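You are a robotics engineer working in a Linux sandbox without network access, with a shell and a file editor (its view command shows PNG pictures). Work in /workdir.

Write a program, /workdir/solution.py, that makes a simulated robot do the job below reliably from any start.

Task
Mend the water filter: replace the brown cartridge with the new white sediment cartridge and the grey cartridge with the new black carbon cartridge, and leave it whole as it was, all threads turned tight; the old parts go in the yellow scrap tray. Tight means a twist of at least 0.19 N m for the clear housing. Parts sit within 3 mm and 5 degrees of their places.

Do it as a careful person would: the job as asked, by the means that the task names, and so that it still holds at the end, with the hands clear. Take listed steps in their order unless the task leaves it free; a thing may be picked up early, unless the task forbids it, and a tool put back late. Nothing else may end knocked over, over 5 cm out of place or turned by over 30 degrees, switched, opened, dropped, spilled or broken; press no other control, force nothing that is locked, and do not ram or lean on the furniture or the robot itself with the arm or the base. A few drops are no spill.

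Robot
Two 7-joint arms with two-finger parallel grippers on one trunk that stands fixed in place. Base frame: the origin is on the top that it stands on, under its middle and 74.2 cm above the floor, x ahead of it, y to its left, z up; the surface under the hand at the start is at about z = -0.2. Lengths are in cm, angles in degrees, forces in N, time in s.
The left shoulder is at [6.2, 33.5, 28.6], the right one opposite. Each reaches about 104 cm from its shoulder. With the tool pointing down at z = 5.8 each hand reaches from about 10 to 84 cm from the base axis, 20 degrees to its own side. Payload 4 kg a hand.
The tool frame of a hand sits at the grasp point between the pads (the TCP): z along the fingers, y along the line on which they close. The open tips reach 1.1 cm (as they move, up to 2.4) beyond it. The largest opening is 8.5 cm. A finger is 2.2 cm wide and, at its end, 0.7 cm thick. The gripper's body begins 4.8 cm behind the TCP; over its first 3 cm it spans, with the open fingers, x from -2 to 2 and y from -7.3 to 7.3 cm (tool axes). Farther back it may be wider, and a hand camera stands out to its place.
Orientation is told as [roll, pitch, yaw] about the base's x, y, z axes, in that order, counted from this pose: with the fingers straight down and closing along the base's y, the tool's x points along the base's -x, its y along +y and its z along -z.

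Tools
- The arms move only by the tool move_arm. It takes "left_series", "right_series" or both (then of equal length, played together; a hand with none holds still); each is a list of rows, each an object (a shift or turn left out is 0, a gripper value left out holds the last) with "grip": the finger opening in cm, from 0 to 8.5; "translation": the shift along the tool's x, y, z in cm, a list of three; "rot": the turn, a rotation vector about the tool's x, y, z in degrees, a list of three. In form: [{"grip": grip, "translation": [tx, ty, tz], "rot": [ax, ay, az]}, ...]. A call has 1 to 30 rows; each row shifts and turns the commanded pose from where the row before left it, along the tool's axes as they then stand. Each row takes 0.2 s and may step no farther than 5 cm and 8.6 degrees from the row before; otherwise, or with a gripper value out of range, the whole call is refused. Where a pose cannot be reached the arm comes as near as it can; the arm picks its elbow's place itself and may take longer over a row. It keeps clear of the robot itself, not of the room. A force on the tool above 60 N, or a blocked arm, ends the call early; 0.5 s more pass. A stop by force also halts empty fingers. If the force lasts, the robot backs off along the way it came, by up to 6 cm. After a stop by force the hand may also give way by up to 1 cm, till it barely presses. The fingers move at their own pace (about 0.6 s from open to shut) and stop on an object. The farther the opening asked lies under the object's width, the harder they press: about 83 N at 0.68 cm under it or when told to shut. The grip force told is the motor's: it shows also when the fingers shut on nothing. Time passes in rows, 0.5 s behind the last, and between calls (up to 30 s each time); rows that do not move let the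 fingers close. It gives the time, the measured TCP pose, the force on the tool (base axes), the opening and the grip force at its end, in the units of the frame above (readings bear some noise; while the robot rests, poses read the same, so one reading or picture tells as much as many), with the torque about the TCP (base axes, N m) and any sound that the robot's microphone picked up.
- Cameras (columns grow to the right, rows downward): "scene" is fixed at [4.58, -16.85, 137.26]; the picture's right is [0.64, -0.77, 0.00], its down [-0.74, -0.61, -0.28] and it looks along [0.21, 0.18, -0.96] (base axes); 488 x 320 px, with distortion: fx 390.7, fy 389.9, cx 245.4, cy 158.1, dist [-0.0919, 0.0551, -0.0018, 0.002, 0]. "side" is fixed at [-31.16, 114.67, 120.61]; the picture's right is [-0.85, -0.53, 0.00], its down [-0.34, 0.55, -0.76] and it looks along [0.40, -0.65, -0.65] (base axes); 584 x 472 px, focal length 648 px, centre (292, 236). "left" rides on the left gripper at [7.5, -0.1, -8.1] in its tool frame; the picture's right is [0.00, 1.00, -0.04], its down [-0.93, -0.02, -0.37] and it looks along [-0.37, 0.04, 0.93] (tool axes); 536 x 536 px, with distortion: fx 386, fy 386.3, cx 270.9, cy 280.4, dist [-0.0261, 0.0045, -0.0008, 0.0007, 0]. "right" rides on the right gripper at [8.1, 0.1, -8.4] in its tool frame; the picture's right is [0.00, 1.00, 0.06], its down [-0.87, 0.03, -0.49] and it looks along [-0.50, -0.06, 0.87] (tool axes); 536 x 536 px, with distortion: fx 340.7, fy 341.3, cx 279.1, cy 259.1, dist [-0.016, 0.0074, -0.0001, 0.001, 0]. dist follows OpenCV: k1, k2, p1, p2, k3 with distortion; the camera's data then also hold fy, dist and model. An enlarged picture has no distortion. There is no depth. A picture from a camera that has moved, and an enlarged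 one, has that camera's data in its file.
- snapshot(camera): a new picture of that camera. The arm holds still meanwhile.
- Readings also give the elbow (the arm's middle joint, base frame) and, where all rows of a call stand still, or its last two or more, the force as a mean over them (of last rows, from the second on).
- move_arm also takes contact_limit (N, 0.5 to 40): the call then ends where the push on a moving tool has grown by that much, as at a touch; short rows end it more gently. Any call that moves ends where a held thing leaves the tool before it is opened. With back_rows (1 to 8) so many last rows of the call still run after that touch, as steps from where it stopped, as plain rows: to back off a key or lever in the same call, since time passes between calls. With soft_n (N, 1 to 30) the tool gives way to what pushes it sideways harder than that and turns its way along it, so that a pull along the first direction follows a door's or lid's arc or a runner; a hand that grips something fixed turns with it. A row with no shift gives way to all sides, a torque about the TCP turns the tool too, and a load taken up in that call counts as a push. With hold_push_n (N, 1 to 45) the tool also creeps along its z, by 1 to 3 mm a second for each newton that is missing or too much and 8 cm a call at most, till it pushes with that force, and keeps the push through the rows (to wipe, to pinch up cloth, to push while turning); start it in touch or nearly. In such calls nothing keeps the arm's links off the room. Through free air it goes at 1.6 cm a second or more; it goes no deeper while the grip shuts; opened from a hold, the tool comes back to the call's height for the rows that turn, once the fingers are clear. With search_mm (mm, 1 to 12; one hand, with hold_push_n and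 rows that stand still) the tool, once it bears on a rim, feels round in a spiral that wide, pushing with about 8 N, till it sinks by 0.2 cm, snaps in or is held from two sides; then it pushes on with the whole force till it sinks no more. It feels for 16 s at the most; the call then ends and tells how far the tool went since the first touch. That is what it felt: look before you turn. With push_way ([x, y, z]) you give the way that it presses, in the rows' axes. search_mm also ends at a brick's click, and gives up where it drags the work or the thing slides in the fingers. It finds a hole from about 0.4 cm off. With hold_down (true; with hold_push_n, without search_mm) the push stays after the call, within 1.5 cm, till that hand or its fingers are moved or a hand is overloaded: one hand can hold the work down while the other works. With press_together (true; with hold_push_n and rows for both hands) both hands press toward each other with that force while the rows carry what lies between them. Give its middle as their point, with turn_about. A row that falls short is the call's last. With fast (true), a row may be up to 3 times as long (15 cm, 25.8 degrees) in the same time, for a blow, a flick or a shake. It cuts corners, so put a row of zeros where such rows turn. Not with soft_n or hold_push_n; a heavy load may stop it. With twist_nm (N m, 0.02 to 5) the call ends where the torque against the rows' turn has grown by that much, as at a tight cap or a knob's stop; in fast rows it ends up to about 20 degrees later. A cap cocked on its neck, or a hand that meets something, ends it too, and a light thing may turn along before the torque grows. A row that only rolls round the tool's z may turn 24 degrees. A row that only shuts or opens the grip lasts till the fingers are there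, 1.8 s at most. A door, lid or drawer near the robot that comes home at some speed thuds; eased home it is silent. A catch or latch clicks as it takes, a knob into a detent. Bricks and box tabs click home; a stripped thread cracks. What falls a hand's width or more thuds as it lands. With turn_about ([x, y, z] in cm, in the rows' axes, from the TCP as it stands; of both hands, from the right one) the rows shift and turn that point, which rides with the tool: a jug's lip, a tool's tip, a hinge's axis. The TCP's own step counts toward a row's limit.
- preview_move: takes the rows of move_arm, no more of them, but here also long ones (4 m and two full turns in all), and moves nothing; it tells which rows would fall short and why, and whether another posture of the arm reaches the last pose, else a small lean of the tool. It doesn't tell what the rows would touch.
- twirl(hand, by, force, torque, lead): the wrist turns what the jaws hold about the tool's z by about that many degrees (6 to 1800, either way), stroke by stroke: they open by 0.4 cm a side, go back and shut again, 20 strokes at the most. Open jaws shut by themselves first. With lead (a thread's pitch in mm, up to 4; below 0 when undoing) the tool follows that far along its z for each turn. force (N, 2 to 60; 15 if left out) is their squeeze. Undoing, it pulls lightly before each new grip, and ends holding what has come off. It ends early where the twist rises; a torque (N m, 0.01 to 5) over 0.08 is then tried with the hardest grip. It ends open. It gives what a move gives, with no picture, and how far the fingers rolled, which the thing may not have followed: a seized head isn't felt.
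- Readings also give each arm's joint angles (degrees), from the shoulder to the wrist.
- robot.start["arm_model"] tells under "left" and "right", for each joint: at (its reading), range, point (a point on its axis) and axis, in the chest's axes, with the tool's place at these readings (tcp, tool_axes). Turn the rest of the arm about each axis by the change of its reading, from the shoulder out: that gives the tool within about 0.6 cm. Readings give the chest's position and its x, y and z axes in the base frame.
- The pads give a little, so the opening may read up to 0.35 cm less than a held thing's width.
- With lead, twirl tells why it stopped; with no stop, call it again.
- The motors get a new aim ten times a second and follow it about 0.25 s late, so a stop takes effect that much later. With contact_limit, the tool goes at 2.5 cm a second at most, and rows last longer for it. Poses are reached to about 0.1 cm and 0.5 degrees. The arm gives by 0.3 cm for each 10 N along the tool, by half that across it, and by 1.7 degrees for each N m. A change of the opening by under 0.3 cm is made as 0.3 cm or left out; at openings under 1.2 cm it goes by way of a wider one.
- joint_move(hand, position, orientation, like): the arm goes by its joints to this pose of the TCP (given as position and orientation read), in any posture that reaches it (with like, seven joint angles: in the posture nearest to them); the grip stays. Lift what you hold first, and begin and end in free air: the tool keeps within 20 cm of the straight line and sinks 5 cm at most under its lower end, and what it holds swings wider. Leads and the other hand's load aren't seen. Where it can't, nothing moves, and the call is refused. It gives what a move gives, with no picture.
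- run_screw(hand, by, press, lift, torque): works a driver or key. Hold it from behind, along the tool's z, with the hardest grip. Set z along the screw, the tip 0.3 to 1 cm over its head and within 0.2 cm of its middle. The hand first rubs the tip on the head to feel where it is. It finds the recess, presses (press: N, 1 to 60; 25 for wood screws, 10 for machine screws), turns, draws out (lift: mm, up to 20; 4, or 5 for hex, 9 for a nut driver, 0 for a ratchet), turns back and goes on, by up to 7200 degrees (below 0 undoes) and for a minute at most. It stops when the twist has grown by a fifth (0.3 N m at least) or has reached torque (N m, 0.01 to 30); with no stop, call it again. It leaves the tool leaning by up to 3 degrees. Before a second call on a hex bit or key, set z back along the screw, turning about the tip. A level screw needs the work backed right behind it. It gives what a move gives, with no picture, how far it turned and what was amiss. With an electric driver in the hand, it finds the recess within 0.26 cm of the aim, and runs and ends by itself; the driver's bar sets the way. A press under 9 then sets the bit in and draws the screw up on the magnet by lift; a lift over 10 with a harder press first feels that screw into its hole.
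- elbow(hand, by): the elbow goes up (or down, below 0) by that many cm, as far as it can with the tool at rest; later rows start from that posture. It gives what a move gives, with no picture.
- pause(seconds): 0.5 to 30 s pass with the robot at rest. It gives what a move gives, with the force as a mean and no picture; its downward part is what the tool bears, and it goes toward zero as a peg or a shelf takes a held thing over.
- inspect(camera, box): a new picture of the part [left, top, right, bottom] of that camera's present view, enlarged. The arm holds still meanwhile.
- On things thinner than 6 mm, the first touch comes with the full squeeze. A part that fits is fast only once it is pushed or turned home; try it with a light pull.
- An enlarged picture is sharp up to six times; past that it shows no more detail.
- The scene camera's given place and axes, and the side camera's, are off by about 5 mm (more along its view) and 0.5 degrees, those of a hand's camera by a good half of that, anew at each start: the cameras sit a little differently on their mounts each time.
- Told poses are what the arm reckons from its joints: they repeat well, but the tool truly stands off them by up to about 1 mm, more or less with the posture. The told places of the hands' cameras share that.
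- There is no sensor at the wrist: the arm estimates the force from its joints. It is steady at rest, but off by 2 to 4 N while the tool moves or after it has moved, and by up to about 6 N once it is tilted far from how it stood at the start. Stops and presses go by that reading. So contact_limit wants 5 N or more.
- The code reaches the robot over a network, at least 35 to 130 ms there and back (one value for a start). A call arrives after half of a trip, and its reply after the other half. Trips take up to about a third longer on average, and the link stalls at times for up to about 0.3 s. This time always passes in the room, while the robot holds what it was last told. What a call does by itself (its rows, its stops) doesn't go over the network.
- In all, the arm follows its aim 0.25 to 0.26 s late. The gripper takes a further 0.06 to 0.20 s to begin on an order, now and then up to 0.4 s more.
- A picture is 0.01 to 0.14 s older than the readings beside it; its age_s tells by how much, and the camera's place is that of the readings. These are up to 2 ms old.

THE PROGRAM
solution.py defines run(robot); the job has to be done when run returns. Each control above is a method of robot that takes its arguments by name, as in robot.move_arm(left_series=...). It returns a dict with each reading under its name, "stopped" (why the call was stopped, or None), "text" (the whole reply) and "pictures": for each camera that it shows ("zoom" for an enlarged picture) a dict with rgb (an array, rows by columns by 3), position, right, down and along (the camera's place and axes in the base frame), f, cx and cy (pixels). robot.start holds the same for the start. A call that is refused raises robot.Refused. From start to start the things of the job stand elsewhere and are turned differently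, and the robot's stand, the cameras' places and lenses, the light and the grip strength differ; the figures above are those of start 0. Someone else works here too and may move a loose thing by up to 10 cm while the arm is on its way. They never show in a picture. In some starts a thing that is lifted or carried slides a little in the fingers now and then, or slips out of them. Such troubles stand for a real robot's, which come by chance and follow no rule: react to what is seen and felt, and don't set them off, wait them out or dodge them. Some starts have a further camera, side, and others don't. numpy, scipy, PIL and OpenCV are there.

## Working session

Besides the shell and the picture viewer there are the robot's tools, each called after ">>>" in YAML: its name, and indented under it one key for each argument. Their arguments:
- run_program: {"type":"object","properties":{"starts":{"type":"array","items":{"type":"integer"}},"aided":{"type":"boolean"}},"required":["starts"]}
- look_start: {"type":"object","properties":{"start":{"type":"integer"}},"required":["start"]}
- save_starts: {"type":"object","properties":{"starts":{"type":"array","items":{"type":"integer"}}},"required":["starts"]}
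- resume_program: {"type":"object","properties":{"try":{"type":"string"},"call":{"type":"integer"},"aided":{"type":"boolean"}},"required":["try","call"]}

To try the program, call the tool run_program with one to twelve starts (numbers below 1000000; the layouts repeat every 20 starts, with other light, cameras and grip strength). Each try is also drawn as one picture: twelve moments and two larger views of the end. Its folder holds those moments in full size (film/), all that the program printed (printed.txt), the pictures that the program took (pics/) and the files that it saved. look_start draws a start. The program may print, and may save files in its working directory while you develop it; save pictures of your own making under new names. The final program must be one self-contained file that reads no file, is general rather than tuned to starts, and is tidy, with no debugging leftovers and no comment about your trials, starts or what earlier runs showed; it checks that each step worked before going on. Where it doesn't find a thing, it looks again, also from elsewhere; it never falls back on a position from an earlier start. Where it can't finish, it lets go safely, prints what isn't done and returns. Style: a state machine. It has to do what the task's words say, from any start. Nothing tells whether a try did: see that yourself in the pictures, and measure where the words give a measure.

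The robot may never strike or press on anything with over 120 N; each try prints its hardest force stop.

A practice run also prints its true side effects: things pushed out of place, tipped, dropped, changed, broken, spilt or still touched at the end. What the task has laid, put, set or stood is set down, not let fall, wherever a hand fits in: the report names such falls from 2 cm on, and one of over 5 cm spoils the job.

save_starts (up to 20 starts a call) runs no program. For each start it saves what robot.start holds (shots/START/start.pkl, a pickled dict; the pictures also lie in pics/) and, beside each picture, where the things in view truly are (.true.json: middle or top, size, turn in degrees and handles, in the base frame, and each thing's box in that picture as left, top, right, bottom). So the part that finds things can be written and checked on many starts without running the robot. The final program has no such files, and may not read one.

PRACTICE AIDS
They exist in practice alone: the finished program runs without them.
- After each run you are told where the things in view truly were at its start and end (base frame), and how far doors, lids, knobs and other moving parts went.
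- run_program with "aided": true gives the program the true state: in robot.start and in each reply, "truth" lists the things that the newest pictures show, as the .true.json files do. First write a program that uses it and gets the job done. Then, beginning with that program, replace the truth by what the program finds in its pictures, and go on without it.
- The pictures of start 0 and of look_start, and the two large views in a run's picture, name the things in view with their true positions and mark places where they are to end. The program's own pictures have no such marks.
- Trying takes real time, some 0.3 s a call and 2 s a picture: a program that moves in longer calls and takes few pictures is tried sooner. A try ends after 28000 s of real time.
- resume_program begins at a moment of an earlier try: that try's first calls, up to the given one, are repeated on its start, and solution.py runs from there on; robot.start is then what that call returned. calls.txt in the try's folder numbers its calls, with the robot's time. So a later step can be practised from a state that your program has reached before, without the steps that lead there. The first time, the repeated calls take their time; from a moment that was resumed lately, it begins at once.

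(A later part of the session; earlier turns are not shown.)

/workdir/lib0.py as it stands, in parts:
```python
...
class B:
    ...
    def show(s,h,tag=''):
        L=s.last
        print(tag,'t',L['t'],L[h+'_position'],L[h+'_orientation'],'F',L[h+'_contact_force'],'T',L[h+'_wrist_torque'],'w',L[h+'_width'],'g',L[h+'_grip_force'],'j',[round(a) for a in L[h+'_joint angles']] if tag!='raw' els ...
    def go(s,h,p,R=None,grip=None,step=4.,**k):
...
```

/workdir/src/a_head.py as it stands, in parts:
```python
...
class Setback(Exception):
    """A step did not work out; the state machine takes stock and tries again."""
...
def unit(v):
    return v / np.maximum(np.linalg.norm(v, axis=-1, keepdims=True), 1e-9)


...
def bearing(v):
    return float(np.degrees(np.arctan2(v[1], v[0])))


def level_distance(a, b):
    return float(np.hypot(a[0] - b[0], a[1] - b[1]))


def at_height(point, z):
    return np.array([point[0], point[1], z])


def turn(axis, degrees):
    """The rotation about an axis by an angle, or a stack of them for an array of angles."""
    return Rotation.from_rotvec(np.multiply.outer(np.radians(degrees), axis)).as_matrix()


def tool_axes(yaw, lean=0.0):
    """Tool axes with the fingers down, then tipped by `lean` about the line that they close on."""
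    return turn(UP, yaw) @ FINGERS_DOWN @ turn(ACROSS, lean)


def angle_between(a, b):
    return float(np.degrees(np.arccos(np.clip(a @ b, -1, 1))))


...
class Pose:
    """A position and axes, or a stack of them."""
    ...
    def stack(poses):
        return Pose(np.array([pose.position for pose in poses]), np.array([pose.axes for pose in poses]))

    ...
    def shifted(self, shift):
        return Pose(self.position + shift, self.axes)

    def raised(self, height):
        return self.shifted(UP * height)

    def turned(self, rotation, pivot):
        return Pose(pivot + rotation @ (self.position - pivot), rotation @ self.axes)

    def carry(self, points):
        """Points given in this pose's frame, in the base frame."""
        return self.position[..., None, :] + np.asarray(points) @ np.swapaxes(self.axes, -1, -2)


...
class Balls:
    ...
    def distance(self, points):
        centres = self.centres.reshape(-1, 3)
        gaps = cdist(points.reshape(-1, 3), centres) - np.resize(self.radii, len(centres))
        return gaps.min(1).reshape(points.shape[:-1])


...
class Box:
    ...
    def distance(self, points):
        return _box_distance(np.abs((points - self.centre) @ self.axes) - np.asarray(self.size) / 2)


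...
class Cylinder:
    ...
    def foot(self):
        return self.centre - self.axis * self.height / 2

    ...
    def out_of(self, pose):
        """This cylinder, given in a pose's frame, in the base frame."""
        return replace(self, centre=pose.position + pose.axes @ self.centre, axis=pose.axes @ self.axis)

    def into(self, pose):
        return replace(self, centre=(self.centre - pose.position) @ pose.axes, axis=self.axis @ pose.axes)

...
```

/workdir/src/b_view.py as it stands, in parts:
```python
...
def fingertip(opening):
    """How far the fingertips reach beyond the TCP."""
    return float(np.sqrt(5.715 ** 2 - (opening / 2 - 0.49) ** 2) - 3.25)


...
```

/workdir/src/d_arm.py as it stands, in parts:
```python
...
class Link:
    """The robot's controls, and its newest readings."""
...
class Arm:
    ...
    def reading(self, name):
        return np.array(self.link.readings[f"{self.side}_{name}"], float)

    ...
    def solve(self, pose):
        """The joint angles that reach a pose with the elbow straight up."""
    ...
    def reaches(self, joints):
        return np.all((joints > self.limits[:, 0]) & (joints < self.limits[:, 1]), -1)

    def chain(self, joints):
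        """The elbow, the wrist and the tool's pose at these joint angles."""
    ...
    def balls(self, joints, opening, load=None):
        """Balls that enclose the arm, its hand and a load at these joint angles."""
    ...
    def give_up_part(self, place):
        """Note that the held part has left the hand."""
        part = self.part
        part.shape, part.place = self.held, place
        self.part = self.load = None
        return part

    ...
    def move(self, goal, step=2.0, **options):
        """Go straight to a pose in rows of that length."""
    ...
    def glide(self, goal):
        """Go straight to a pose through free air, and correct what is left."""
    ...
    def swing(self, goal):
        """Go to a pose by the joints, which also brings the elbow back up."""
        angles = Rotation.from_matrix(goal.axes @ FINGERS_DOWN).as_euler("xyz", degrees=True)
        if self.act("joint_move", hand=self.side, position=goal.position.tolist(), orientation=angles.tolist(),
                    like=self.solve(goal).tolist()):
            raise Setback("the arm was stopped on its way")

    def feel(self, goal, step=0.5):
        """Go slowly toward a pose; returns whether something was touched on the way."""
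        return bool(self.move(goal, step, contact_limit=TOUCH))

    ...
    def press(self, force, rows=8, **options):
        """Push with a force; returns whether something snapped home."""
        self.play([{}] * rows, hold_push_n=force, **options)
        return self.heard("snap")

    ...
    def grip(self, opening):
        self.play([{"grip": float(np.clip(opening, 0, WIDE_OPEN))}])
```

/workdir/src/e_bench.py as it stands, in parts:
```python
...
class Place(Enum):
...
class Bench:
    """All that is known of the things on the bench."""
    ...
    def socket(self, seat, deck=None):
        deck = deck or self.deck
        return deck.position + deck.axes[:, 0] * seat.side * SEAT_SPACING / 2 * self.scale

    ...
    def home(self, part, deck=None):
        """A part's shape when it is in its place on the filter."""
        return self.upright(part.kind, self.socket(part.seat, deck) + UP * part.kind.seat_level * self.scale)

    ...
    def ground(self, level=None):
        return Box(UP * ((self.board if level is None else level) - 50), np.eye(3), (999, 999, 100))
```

```bash
cd /workdir && cat > src/f_plan.py <<'E'
# ---------------------------------------------------------------- planning and moving

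BLOCKED = 1000.0    # a cost from which on a pose cannot be used


def crowding(balls, obstacles, margin=2.5):
    """For each pose of a stack of balls, a cost that grows as they come near the obstacles."""
    gaps = np.array([(shape.distance(balls.centres) - balls.radii).min(-1) for shape in obstacles])
    return (np.maximum(margin - gaps, 0) ** 2).sum(0) + BLOCKED * (gaps.min(0) < 0)


def open_width(shape):
    return min(2 * shape.radius + 2.4, WIDE_OPEN)


def grasps(part, lean, spacing=12):
    """All poses that hold a part across its axis near one end, the tool leaning against that axis."""
    shape = part.shape
    if shape.upright:
        frames = tool_axes(np.arange(0, 360, spacing))
    else:
        level = unit(np.cross(UP, shape.axis))
        ends = (1, -1) if part.kind.reversible else (1,)
        frames = np.array([np.column_stack([np.cross(y, z), y, z])
                           for z in np.outer(ends, -shape.axis) for y in (level, -level)])
    behind = shape.radius - 1.15
    corner = behind * np.cos(np.radians(lean)) + 1.1 * abs(np.sin(np.radians(lean)))
    pivot = shape.centre - frames[..., 2] * (shape.height / 2 - part.kind.bite + corner)
    axes = frames @ turn(ACROSS, lean)
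    return Pose(pivot - axes[..., 2] * (fingertip(2 * shape.radius) - behind), axes)


def placements(load, feet, spacing=15):
    """Poses that stand a held part on each of these points; one that is upside down is laid on its side."""
    lean = np.degrees(np.arctan2(load.axis[0], -load.axis[2]))
    if abs(lean) > 90:
        lean -= 90 * np.sign(lean)
    axes = tool_axes(np.arange(0, 360, spacing), lean)
    centres = np.asarray(feet) + UP * replace(load, axis=axes[0] @ load.axis).rise
    return Pose((centres[:, None] - axes @ load.centre).reshape(-1, 3), np.tile(axes, (len(centres), 1, 1)))


class Pilot:
    """Chooses poses that the arms can take without touching anything, and brings them there."""

    def __init__(self, bench, arms):
        self.bench, self.arms = bench, arms
        self.holder = None      # the arm that is holding the filter down

    def other(self, arm):
        return self.arms[arm is self.arms[0]]

    def obstacles(self, without=(), ground=None):
        if self.bench.deck is None:
            return [self.bench.ground(LEAFLET_HEIGHT)]
        return self.bench.things(without) + [self.bench.ground(ground)]

    def rest_pose(self, arm):
        """A pose beside the arm's own shoulder, out of the other arm's way."""
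        bearings = arm.sign * np.array([55, 30, 5, -20])
        poses = Pose(at_height(arm.shoulder, 37) + 24 * turn(UP, bearings)[..., 0], tool_axes(bearings + 180))
        costs = crowding(arm.balls(arm.solve(poses), WIDE_OPEN), self.bench.fixtures + [self.bench.ground(0)], 6)
        return poses[int(np.argmin(costs))]

    def parked_body(self, arm):
        """The room that an arm takes up while the other one works."""
        return arm.body if arm is self.holder else arm.balls(arm.solve(self.rest_pose(arm)), WIDE_OPEN)

    def column_costs(self, arm, poses, opening, foot_level, obstacles):
        """The cost of each pose and of the way straight up from it, until a foot at that level clears all."""
        rise = max(self.bench.ceiling - foot_level, 3)
        costs = np.zeros(len(poses.position))
        for share in (0, 1, 0.2, 0.45, 0.7):
            free = np.flatnonzero(costs < BLOCKED)
            if len(free):
                joints = arm.solve(poses[free].raised(rise * share))
                cost = crowding(arm.balls(joints, opening), obstacles) + BLOCKED * ~arm.reaches(joints)
                costs[free] = np.maximum(costs[free], cost + (joints[:, 6] / 180) ** 2)
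        return costs

    def best_placement(self, arm, load, feet, foot_costs, without=()):
        poses = placements(load, feet)
        level = min(foot[2] for foot in feet)
        obstacles = self.obstacles(without, min(level, self.bench.board)) + [self.parked_body(self.other(arm))]
        costs = self.column_costs(arm, poses, 2 * load.radius + 1.5, level, obstacles)
        costs += np.repeat(foot_costs, len(costs) // len(feet))
        return costs.min(), poses[int(np.argmin(costs))]

    def best_grasp(self, part, arms, leans, targets, without=()):
        """The arm and the grasp with which to bring a part to one of the points that `targets(arm)` lists."""
        best = (BLOCKED, None, None)
        level = part.shape.centre[2] - part.shape.rise
        beside = part.seat.parts if part.place is Place.SEATED else [part]
        for arm in arms:
            obstacles = self.obstacles(beside, min(level, self.bench.board)) + [self.parked_body(self.other(arm))]
            feet, foot_costs = targets(arm)
            for lean in leans if len(feet) else ():
                poses = grasps(part, lean)
                costs = self.column_costs(arm, poses, open_width(part.shape), level, obstacles) + 0.3 * abs(lean)
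                if costs.min() < best[0]:
                    pose = poses[int(np.argmin(costs))]
                    cost = costs.min() + self.best_placement(arm, in_hand(part, pose), feet, foot_costs,
                                                             [part, *without])[0]
                    best = min(best, (cost, arm, pose), key=lambda option: option[0])
        return best[1:]

    def parking_spots(self, arm, part, keep_free):
        """Free points of the bench within the arm's reach, and how unwelcome each is."""
        bench = self.bench
        spots = bench.spots[np.linalg.norm((bench.spots - arm.shoulder)[:, :2], axis=1) < 62]
        things = bench.things([part]) + [bench.tray, keep_free]
        gaps = np.array([np.minimum(shape.distance(spots + UP * 1.5), shape.distance(spots + UP * 14))
                         for shape in things]) - part.shape.radius
        costs = 0.3 * (np.maximum(8 - gaps, 0) ** 2).sum(0) + 3 * (spots[:, 2] < bench.board - 0.5)
        costs += 0.15 * np.linalg.norm(spots - bench.socket(part.seat), axis=1) + BLOCKED * (gaps.min(0) < 2)
        chosen = []
        for index in np.argsort(costs):
            if costs[index] < BLOCKED and all(level_distance(spots[index], spots[other]) > 3 for other in chosen):
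                chosen.append(index)
            if len(chosen) == 20:
                break
        return spots[chosen], costs[chosen]

    def tray_spots(self, part):
        """Points on the tray's floor, the corners first so that room is left for more."""
        bench, tray = self.bench, self.bench.tray
        room = np.array(tray.size[:2]) / 2 - part.shape.radius - 1.8
        offsets = np.array([(x, y) for x in (-1, 0, 1) for y in (-1, 0, 1)])
        floor = np.full((len(offsets), 1), TRAY_FLOOR - tray.size[2] / 2)
        spots = Pose(tray.centre, tray.axes).carry(np.hstack([offsets * room, floor]))
        others = [other.shape for other in bench.parts if other is not part and other.place in (Place.LOOSE, Place.SCRAPPED)]
        costs = 3.0 * (offsets == 0).sum(1)
        if others:
            costs += crowding(Balls(spots[:, None] + UP * 1.5, part.shape.radius + 0.6), others, 4)
        return spots, costs

    def stroke(self, arm, seat, holder_body):
        """The cost of turning a housing with this arm, and the pose in the middle of the best stroke."""
        poses = grasps(replace(seat.housing, shape=self.bench.home(seat.housing)), 0)
        obstacles = self.obstacles(seat.parts) + [holder_body]
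        costs = self.column_costs(arm, poses, 2 * HOUSING.radius * self.bench.scale + 1.5,
                                  self.bench.deck.position[2], obstacles)
        half = round(STROKE / 2 / 360 * len(costs))
        worst = np.max([np.roll(costs, shift) for shift in range(-half, half + 1)], 0)
        return worst.min(), poses[int(np.argmin(worst))]

    def best_brace(self, arm):
        """The cost and the pose with which this arm's shut fingers best press on the deck between the seats."""
        bench = self.bench
        options = []
        for side, skew, tilt, roll in product((-1, 1), range(-45, 46, 15), (35, 42, 50), (-110, -90, -70, 70, 90, 110)):
            axes = tool_axes(bearing(side * bench.deck.axes[:, 1]) + skew, tilt) @ turn(UP, roll)
            point = bench.deck.position + side * 2.6 * bench.scale * bench.deck.axes[:, 1]
            options.append(Pose(point + UP * 0.6 - axes[:, 2] * fingertip(0), axes))
        poses = Pose.stack(options)
        housings = [bench.home(seat.housing) for seat in bench.seats]
        costs = self.column_costs(arm, poses.raised(1.0), 0, bench.deck.position[2], self.obstacles() + housings)
        best = (BLOCKED, None)
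        for index in np.argsort(costs)[:12]:
            if costs[index] < best[0]:
                body = arm.balls(arm.solve(poses[index]), 0)
                cost = costs[index] + sum(self.stroke(self.other(arm), seat, body)[0] for seat in bench.seats)
                best = min(best, (cost, poses[index]), key=lambda option: option[0])
        return best

    def aloft(self, arm, pose):
        """The pose, raised until the fingers and their load are over everything on the bench."""
        lowest = pose.position[2] - 2.5
        if arm.load is not None:
            load = arm.load.out_of(pose)
            lowest = min(lowest, load.centre[2] - load.rise)
        return pose.raised(max(self.bench.ceiling - lowest, 0)) if self.bench.deck else pose

    def rise(self, arm):
        goal = self.aloft(arm, arm.pose)
        if goal.position[2] > arm.pose.position[2] + 0.5 and arm.move(goal):
            raise Setback("the hand was stopped on its way up")

    def travel(self, arm, goal):
        """Bring a hand to a pose over the bench, by the simplest route on which nothing is in the way."""
        self.rise(arm)
        obstacles = self.obstacles() + [self.other(arm).body]
        rest = self.rest_pose(arm)
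        best = (np.inf, None)
        for lift, detour in product((0, 7, 14), ([], [rest])):
            stops = ([arm.pose.raised(lift), *detour, goal.raised(lift)] if lift else detour) + [goal]
            route = [arm.joints] + [joints for joints in arm.solve(Pose.stack(stops)) if arm.reaches(joints)]
            samples = np.concatenate([np.linspace(a, b, 20)[1:] for a, b in zip(route, route[1:])])
            cost = crowding(arm.balls(samples, arm.opening, arm.load), obstacles, 2).max() + len(route) + lift / 10
            best = min(best, (cost, route), key=lambda option: option[0])
        cost, route = best
        if cost > max(BLOCKED, crowding(arm.balls(arm.joints, arm.opening, arm.load), obstacles, 2) + 8):
            raise Setback("there is no clear way for the arm")
        for start, end in zip(route, route[1:]):
            for joints in np.linspace(start, end, 2 + int(abs(end[0] - start[0]) // 75))[1:]:
                arm.swing(arm.chain(joints)[2])

    def rest(self, arm):
        if arm is self.holder:
            self.holder = None
        goal = self.rest_pose(arm)
        if np.linalg.norm(arm.pose.position - goal.position) > 3:
            self.travel(arm, goal)

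    def make_room(self, arm):
        """Free an arm for work: it stops holding the filter, and the other one, if idle, gets out of its way."""
        if arm is self.holder:
            self.holder = None
            self.rise(arm)
        if self.other(arm) is not self.holder:
            self.rest(self.other(arm))


def in_hand(part, pose):
    """A part's shape in the tool frame once the fingers have closed on it and centred it."""
    load = part.shape.into(pose)
    axis = unit(load.axis * [1, 0, 1])
    return replace(load, centre=load.centre * [1, 0, 1], axis=-axis if part.kind.reversible and axis[2] > 0 else axis)


E
cat > src/h_job.py <<'E'
# ---------------------------------------------------------------- the job

class State(Enum):
    SURVEY = auto()
    DECIDE = auto()
    FIND = auto()
    STAND = auto()
    UNSCREW = auto()
    UNCAP = auto()
    SCRAP = auto()
    FIT = auto()
    TIGHTEN = auto()
    CHECK = auto()
    RECOVER = auto()
    GIVE_UP = auto()
    FINISH = auto()
    DONE = auto()


class Job:
    """The state machine. Each step works on one part and hands back to DECIDE, which picks the next."""

    TRIES_PER_STEP = 7

    def __init__(self, robot):
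        link = Link(robot)
        self.bench = Bench()
        self.arms = [Arm(link, "left"), Arm(link, "right")]
        self.pilot = Pilot(self.bench, self.arms)
        self.eyes = Eyes(link, self.bench, self.pilot)
        self.fitter = None          # the arm that turns the housings while the other holds the filter
        self.brace_room = None      # the room that the holding arm needs
        self.part = None
        self.checked = False
        self.tries = Counter()

    def run(self):
        state = State.SURVEY
        while state is not State.DONE:
            state = self.step(state)

    def step(self, state):
        if state not in (State.DECIDE, State.GIVE_UP):
            self.tries[state, self.part] += 1
            if self.tries[state, self.part] > self.TRIES_PER_STEP * (3 if state is State.RECOVER else 1):
                return State.GIVE_UP
        try:
            return getattr(self, state.name.lower())() or State.DECIDE
        except Setback as setback:
            print(f"{state.name}: {setback}")
            return State.RECOVER

    # States

    def survey(self):
        self.eyes.survey()
        options = [(*self.pilot.best_brace(self.pilot.other(arm)), arm) for arm in self.arms]
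        _, pose, fitter = min(options, key=lambda option: option[0])
        if pose is None:
            raise Setback("neither hand can hold the filter down")
        holder = self.pilot.other(fitter)
        self.fitter, self.brace_room = fitter, holder.balls(holder.solve(pose), 0)

    def open_steps(self):
        """What is still to do, in order, as pairs of a state and its part."""
        seats, seated = self.bench.seats, Place.SEATED
        steps = [(State.FIND, part) for part in self.bench.parts if part.place is Place.LOST]
        steps += [(State.UNSCREW, seat.housing) for seat in seats
                  if seat.housing.place is seated and not (seat.new.place is seat.cap.place is seated)]
        steps += [(State.UNCAP, seat.cap) for seat in seats if seat.cap.place is seated and seat.new.place is not seated]
        for seat in seats:
            steps += [(State.SCRAP, seat.old)] * (seat.old.place is not Place.SCRAPPED)
            steps += [(State.FIT, seat.new)] * (seat.new.place is not seated)
        steps += [(State.FIT, seat.cap) for seat in seats if seat.cap.place is not seated]
        steps += [(State.FIT, seat.housing) for seat in seats if seat.housing.place is not seated]
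        return steps + [(State.TIGHTEN, seat.housing) for seat in seats if not seat.tight]

    def decide(self):
        if self.fitter is None:
            return State.SURVEY
        steps = self.open_steps()
        self.checked = self.checked and not steps
        state, self.part = steps[0] if steps else (State.FINISH if self.checked else State.CHECK, None)
        if self.pilot.holder and state not in (State.UNSCREW, State.UNCAP, State.TIGHTEN):
            self.pilot.rest(self.fitter)
            self.pilot.make_room(self.pilot.holder)
        return state

    def find(self):
        self.eyes.search(self.part)

    def stand(self):
        """Stand a part upright where the fitting arm can take it from above."""
        part = self.part
        arm, grasp = self.pilot.best_grasp(part, self.arms, (0, 30, -30, 45, -45, 60, -60), self.parking(part))
        if arm is None:
            raise Setback(f"no hand can get at the {part.kind.name}")
        self.take(arm, part, grasp)
        self.park(arm)

    def unscrew(self):
        arm, housing = self.fitter, self.part
        self.take(arm, housing, self.start_of_stroke(housing, -1))
        for strokes in range(1, 10):
            if arm.roll(-STROKE, 12, THREAD_PITCH, twist_nm=1.6):
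                raise Setback("the housing does not turn")
            if strokes >= 6:
                start = arm.pose
                if not arm.feel(start.raised(1.2), 0.1):
                    break
                arm.move(start)
            self.change_grip(arm, STROKE)
        else:
            raise Setback("the housing does not come off its thread")
        housing.place, housing.seat.tight = Place.HELD, False
        self.park(arm)

    def uncap(self):
        arm, cap = self.fitter, self.part
        self.hold_filter()
        _, grasp = self.pilot.best_grasp(cap, [arm], (0,), self.parking(cap))
        if grasp is None:
            raise Setback("the hand cannot get at the cap")
        self.take(arm, cap, grasp)
        if arm.move(arm.pose.raised(3), 0.15, contact_limit=40):
            raise Setback("the cap does not come off")
        cap.place = Place.HELD
        self.park(arm)

    def scrap(self):
        part = self.part
        arm, grasp = self.pilot.best_grasp(part, self.arms, (0, 20, -20, 40, -40), lambda _: self.pilot.tray_spots(part))
        if arm is None and part.place is Place.LOOSE:
            return State.STAND
        if arm is None:
            raise Setback(f"no hand can bring the {part.kind.name} to the tray")
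        self.take(arm, part, grasp)
        if arm.feel(arm.pose.raised(2), 0.25):
            raise Setback(f"the {part.kind.name} is stuck")
        part.place = Place.HELD
        for _ in range(3):
            pose = self.placement(arm, self.pilot.tray_spots(part))
            if not self.eyes.track_tray(self.eyes.approach(arm, self.pilot.aloft(arm, pose))):
                break
        self.set_down(arm, self.placement(arm, self.pilot.tray_spots(part)), Place.SCRAPPED)
        return State.DECIDE

    def fit(self):
        """Put a new cartridge, a cap or a housing on its seat."""
        part = self.part
        arms = [self.fitter] if part.kind is HOUSING else self.arms
        standing_up = part.shape.upright and part.shape.axis[2] > 0
        arm, grasp = self.pilot.best_grasp(part, arms, (0,) * standing_up, lambda _: self.seat_spot(part), part.seat.parts)
        if arm is None:
            return State.STAND
        self.take(arm, part, grasp)
        self.lower_onto_seat(arm, part)
        self.let_go(arm, Place.SEATED)
        return State.DECIDE

    def tighten(self):
        arm, housing = self.fitter, self.part
        self.take(arm, housing, self.start_of_stroke(housing, 1))
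        sealed = False
        for _ in range(12):
            start = arm.pose
            sealed = sealed or bool(arm.roll(STROKE, 5, THREAD_PITCH, twist_nm=SEAL_TWIST))
            rolled = angle_between(start.axes[:, 0], arm.pose.axes[:, 0])
            if sealed and rolled < STROKE - 5 and arm.roll(STROKE - rolled, 1.5, THREAD_PITCH, twist_nm=TIGHT_TWIST):
                break
            self.change_grip(arm, -angle_between(start.axes[:, 0], arm.pose.axes[:, 0]))
        else:
            raise Setback("the housing does not get tight")
        twist = arm.reading("wrist_torque")[2]
        self.open_fingers(arm, Place.SEATED)
        twist -= arm.reading("wrist_torque")[2]
        self.pilot.rise(arm)
        if twist < SEAL_TWIST:
            raise Setback("the housing stopped without being tight")
        housing.seat.tight = True

    def check(self):
        self.eyes.check_result()
        self.checked = True

    def recover(self):
        """Get the hands empty and up, whatever went wrong."""
        for arm in self.arms:
            if arm.part and arm.part.place is Place.SEATED:
                self.let_go(arm, Place.SEATED)
            elif arm.part:
                self.park(arm)
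            elif arm is not self.pilot.holder:
                self.pilot.rise(arm)

    def give_up(self):
        for arm in sorted(self.arms, key=lambda arm: arm is self.pilot.holder):
            try:
                if arm.part:
                    arm.feel(arm.pose.raised(self.bench.table - 1 - arm.held.centre[2] + arm.held.rise))
                    self.let_go(arm, Place.LOOSE)
                self.pilot.rest(arm)
            except Setback as setback:
                print(f"GIVE_UP: {setback}")
        steps = [f"{state.name.lower()} the {part.kind.name}" for state, part in self.open_steps()]
        print("Not done: " + (", ".join(steps) or "the last check"))
        return State.DONE

    def finish(self):
        for arm in self.arms:
            self.pilot.rest(arm)
        print("The filter has its new cartridges and is closed tight; the old ones are in the tray.")
        return State.DONE

    # Handling

    def parking(self, part):
        return lambda _: self.pilot.parking_spots(self.fitter, part, self.brace_room)

    def seat_spot(self, part):
        return [self.bench.home(part).foot], [0.0]

    def placement(self, arm, spots, without=()):
        feet, costs = spots
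        cost, pose = self.pilot.best_placement(arm, arm.load, feet, costs, without) if len(feet) else (BLOCKED, None)
        if cost >= BLOCKED:
            raise Setback(f"there is no room to put the {arm.part.kind.name} down")
        return pose

    def hold_filter(self):
        """Press the loose filter onto the board with the hand that is not fitting."""
        pilot = self.pilot
        arm = pilot.other(self.fitter)
        if pilot.holder is arm and arm.reading("contact_force")[2] > BRACE_FORCE / 2:
            return
        pilot.make_room(arm)
        self.eyes.track_filter(self.eyes.look_at(self.bench.deck.position + UP * 5, 2, [arm]))
        _, pose = pilot.best_brace(arm)
        if pose is None:
            raise Setback("there is no room to hold the filter down")
        arm.grip(0)
        pilot.travel(arm, pilot.aloft(arm, pose))
        if arm.feel(pose.raised(1.2)):
            raise Setback("the holding hand touched something over the deck")
        # The arm yields twice as much along the tool as across it; this way makes the force vertical.
        way = unit(-pose.axes[2] * [1, 1, 2])
        arm.press(BRACE_FORCE, 16, push_way=way.tolist(), hold_down=True)
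        if np.linalg.norm(arm.pose.position - pose.position) > 1.5 or arm.reading("contact_force")[2] < BRACE_FORCE / 2:
            raise Setback("the holding hand does not bear on the deck")
        pilot.holder, self.brace_room = arm, arm.body

    def start_of_stroke(self, housing, way):
        self.hold_filter()
        cost, middle = self.pilot.stroke(self.fitter, housing.seat, self.pilot.holder.body)
        if cost >= BLOCKED:
            raise Setback("there is no room to turn the housing")
        return middle.turned(turn(UP, way * STROKE / 2), middle.position)

    def take(self, arm, part, grasp):
        """Go to a part, see where exactly it is by now, and close the fingers on it."""
        self.pilot.make_room(arm)
        planned = part.shape
        arm.grip(open_width(planned))
        clear = planned.centre[2] + planned.rise + 4.5 - grasp.position[2]
        views = self.eyes.approach(arm, grasp.raised(clear))
        if part.place is Place.SEATED:
            self.eyes.track_filter(views)
        else:
            self.eyes.track(part, views)
        shift = part.shape.centre - planned.centre
        if np.linalg.norm(shift) > 1.5 or angle_between(planned.axis, part.shape.axis) > 12:
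            raise Setback(f"the {part.kind.name} has moved")
        swivel = 0 if planned.upright else bearing(part.shape.axis) - bearing(planned.axis)
        grasp = grasp.turned(turn(UP, swivel), planned.centre).shifted(shift)
        arm.glide(grasp.raised(clear - 0.7))
        if arm.feel(grasp) and arm.pose.position[2] > grasp.position[2] + 0.5:
            raise Setback(f"the fingers touched something on their way round the {part.kind.name}")
        self.close_fingers(arm, part)
        if part.place is not Place.SEATED:
            part.place = Place.HELD

    def close_fingers(self, arm, part):
        width = 2 * part.shape.radius
        arm.grip(width - part.kind.squeeze)
        if not arm.squeezing or abs(arm.opening - width) > 0.55:
            arm.grip(open_width(part.shape))
            if part.place is not Place.SEATED:
                part.place = Place.LOST
            raise Setback(f"the fingers did not get the {part.kind.name}")
        arm.part, arm.load = part, in_hand(part, arm.pose)

    def open_fingers(self, arm, place):
        part = arm.give_up_part(place)
        if place is Place.SEATED:
            part.shape = self.bench.home(part)
        arm.grip(2 * part.shape.radius + 1.5)
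        return part

    def let_go(self, arm, place):
        self.open_fingers(arm, place)
        self.pilot.rise(arm)

    def change_grip(self, arm, degrees):
        """Let go of a housing, turn the wrist back and take hold again."""
        housing = self.open_fingers(arm, Place.SEATED)
        arm.roll(degrees, 20)
        pose = arm.pose
        arm.glide(Pose(at_height(housing.shape.centre, pose.position[2]), tool_axes(bearing(-pose.axes[:, 0]))))
        self.close_fingers(arm, housing)

    def park(self, arm):
        self.pilot.rise(arm)
        self.set_down(arm, self.placement(arm, self.parking(arm.part)(arm)), Place.LOOSE)

    def set_down(self, arm, pose, place):
        """Carry the held part to where this pose would put it, and lower it until it stands."""
        target = arm.load.out_of(pose)
        if level_distance(arm.pose.position, pose.position) > 0.3 or angle_between(arm.pose.axes[:, 0], pose.axes[:, 0]) > 3:
            self.pilot.travel(arm, self.pilot.aloft(arm, pose))
        if arm.feel(pose.raised(5)):
            raise Setback("something is in the way of setting the part down")
        self.eyes.track_load(arm)
        pose = aligned(arm, target)
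        if arm.feel(pose.raised(1.3)):
            raise Setback("something is in the way of setting the part down")
        if not arm.feel(pose.raised(-2), 0.15):
            raise Setback("the part found nothing to stand on")
        self.let_go(arm, place)

    def lower_onto_seat(self, arm, part):
        bench = self.bench
        tallest = (CAP.seat_level + CAP.height) if part.kind is HOUSING else POST_HEIGHT
        entry = (tallest - part.kind.seat_level) * bench.scale
        self.pilot.rise(arm)
        pose = self.placement(arm, self.seat_spot(part), part.seat.parts)
        planned = bench.socket(part.seat)
        self.eyes.track_filter(self.eyes.approach(arm, pose.raised(entry + 3)))
        if level_distance(planned, bench.socket(part.seat)) > 2:
            raise Setback("the filter has moved")
        self.eyes.track_load(arm)
        pose = aligned(arm, bench.home(part))
        arm.glide(pose.raised(entry + 1.2))
        rest = {HOUSING: 1.3, CAP: 0.8}.get(part.kind, 0.5)
        for _ in range(3):
            for height, step in ((entry - 0.8, 0.15), (min(1.6, entry - 0.9), 0.5), (-1.2, 0.15)):
                if arm.pose.position[2] > pose.position[2] + height and arm.feel(pose.raised(height), step):
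                    break
            if arm.pose.position[2] < pose.position[2] + rest:
                break
            arm.press(8, search_mm=4)
            pose = pose.shifted(at_height(arm.pose.position - pose.position, 0))
        else:
            raise Setback(f"the {part.kind.name} does not go down onto its seat")
        if part.kind is CAP and not any(arm.press(force) for force in (22, 33, 44)):
            raise Setback("the cap did not snap home")


def aligned(arm, target):
    """The pose nearest to the present one that puts the held part at the target."""
    held = arm.held
    tilt = Rotation.from_rotvec(np.cross(held.axis, target.axis)).as_matrix()
    return arm.pose.turned(tilt, held.centre).shifted(target.centre - held.centre)


def run(robot):
    Job(robot).run()
E
```

```text
(no output)
```

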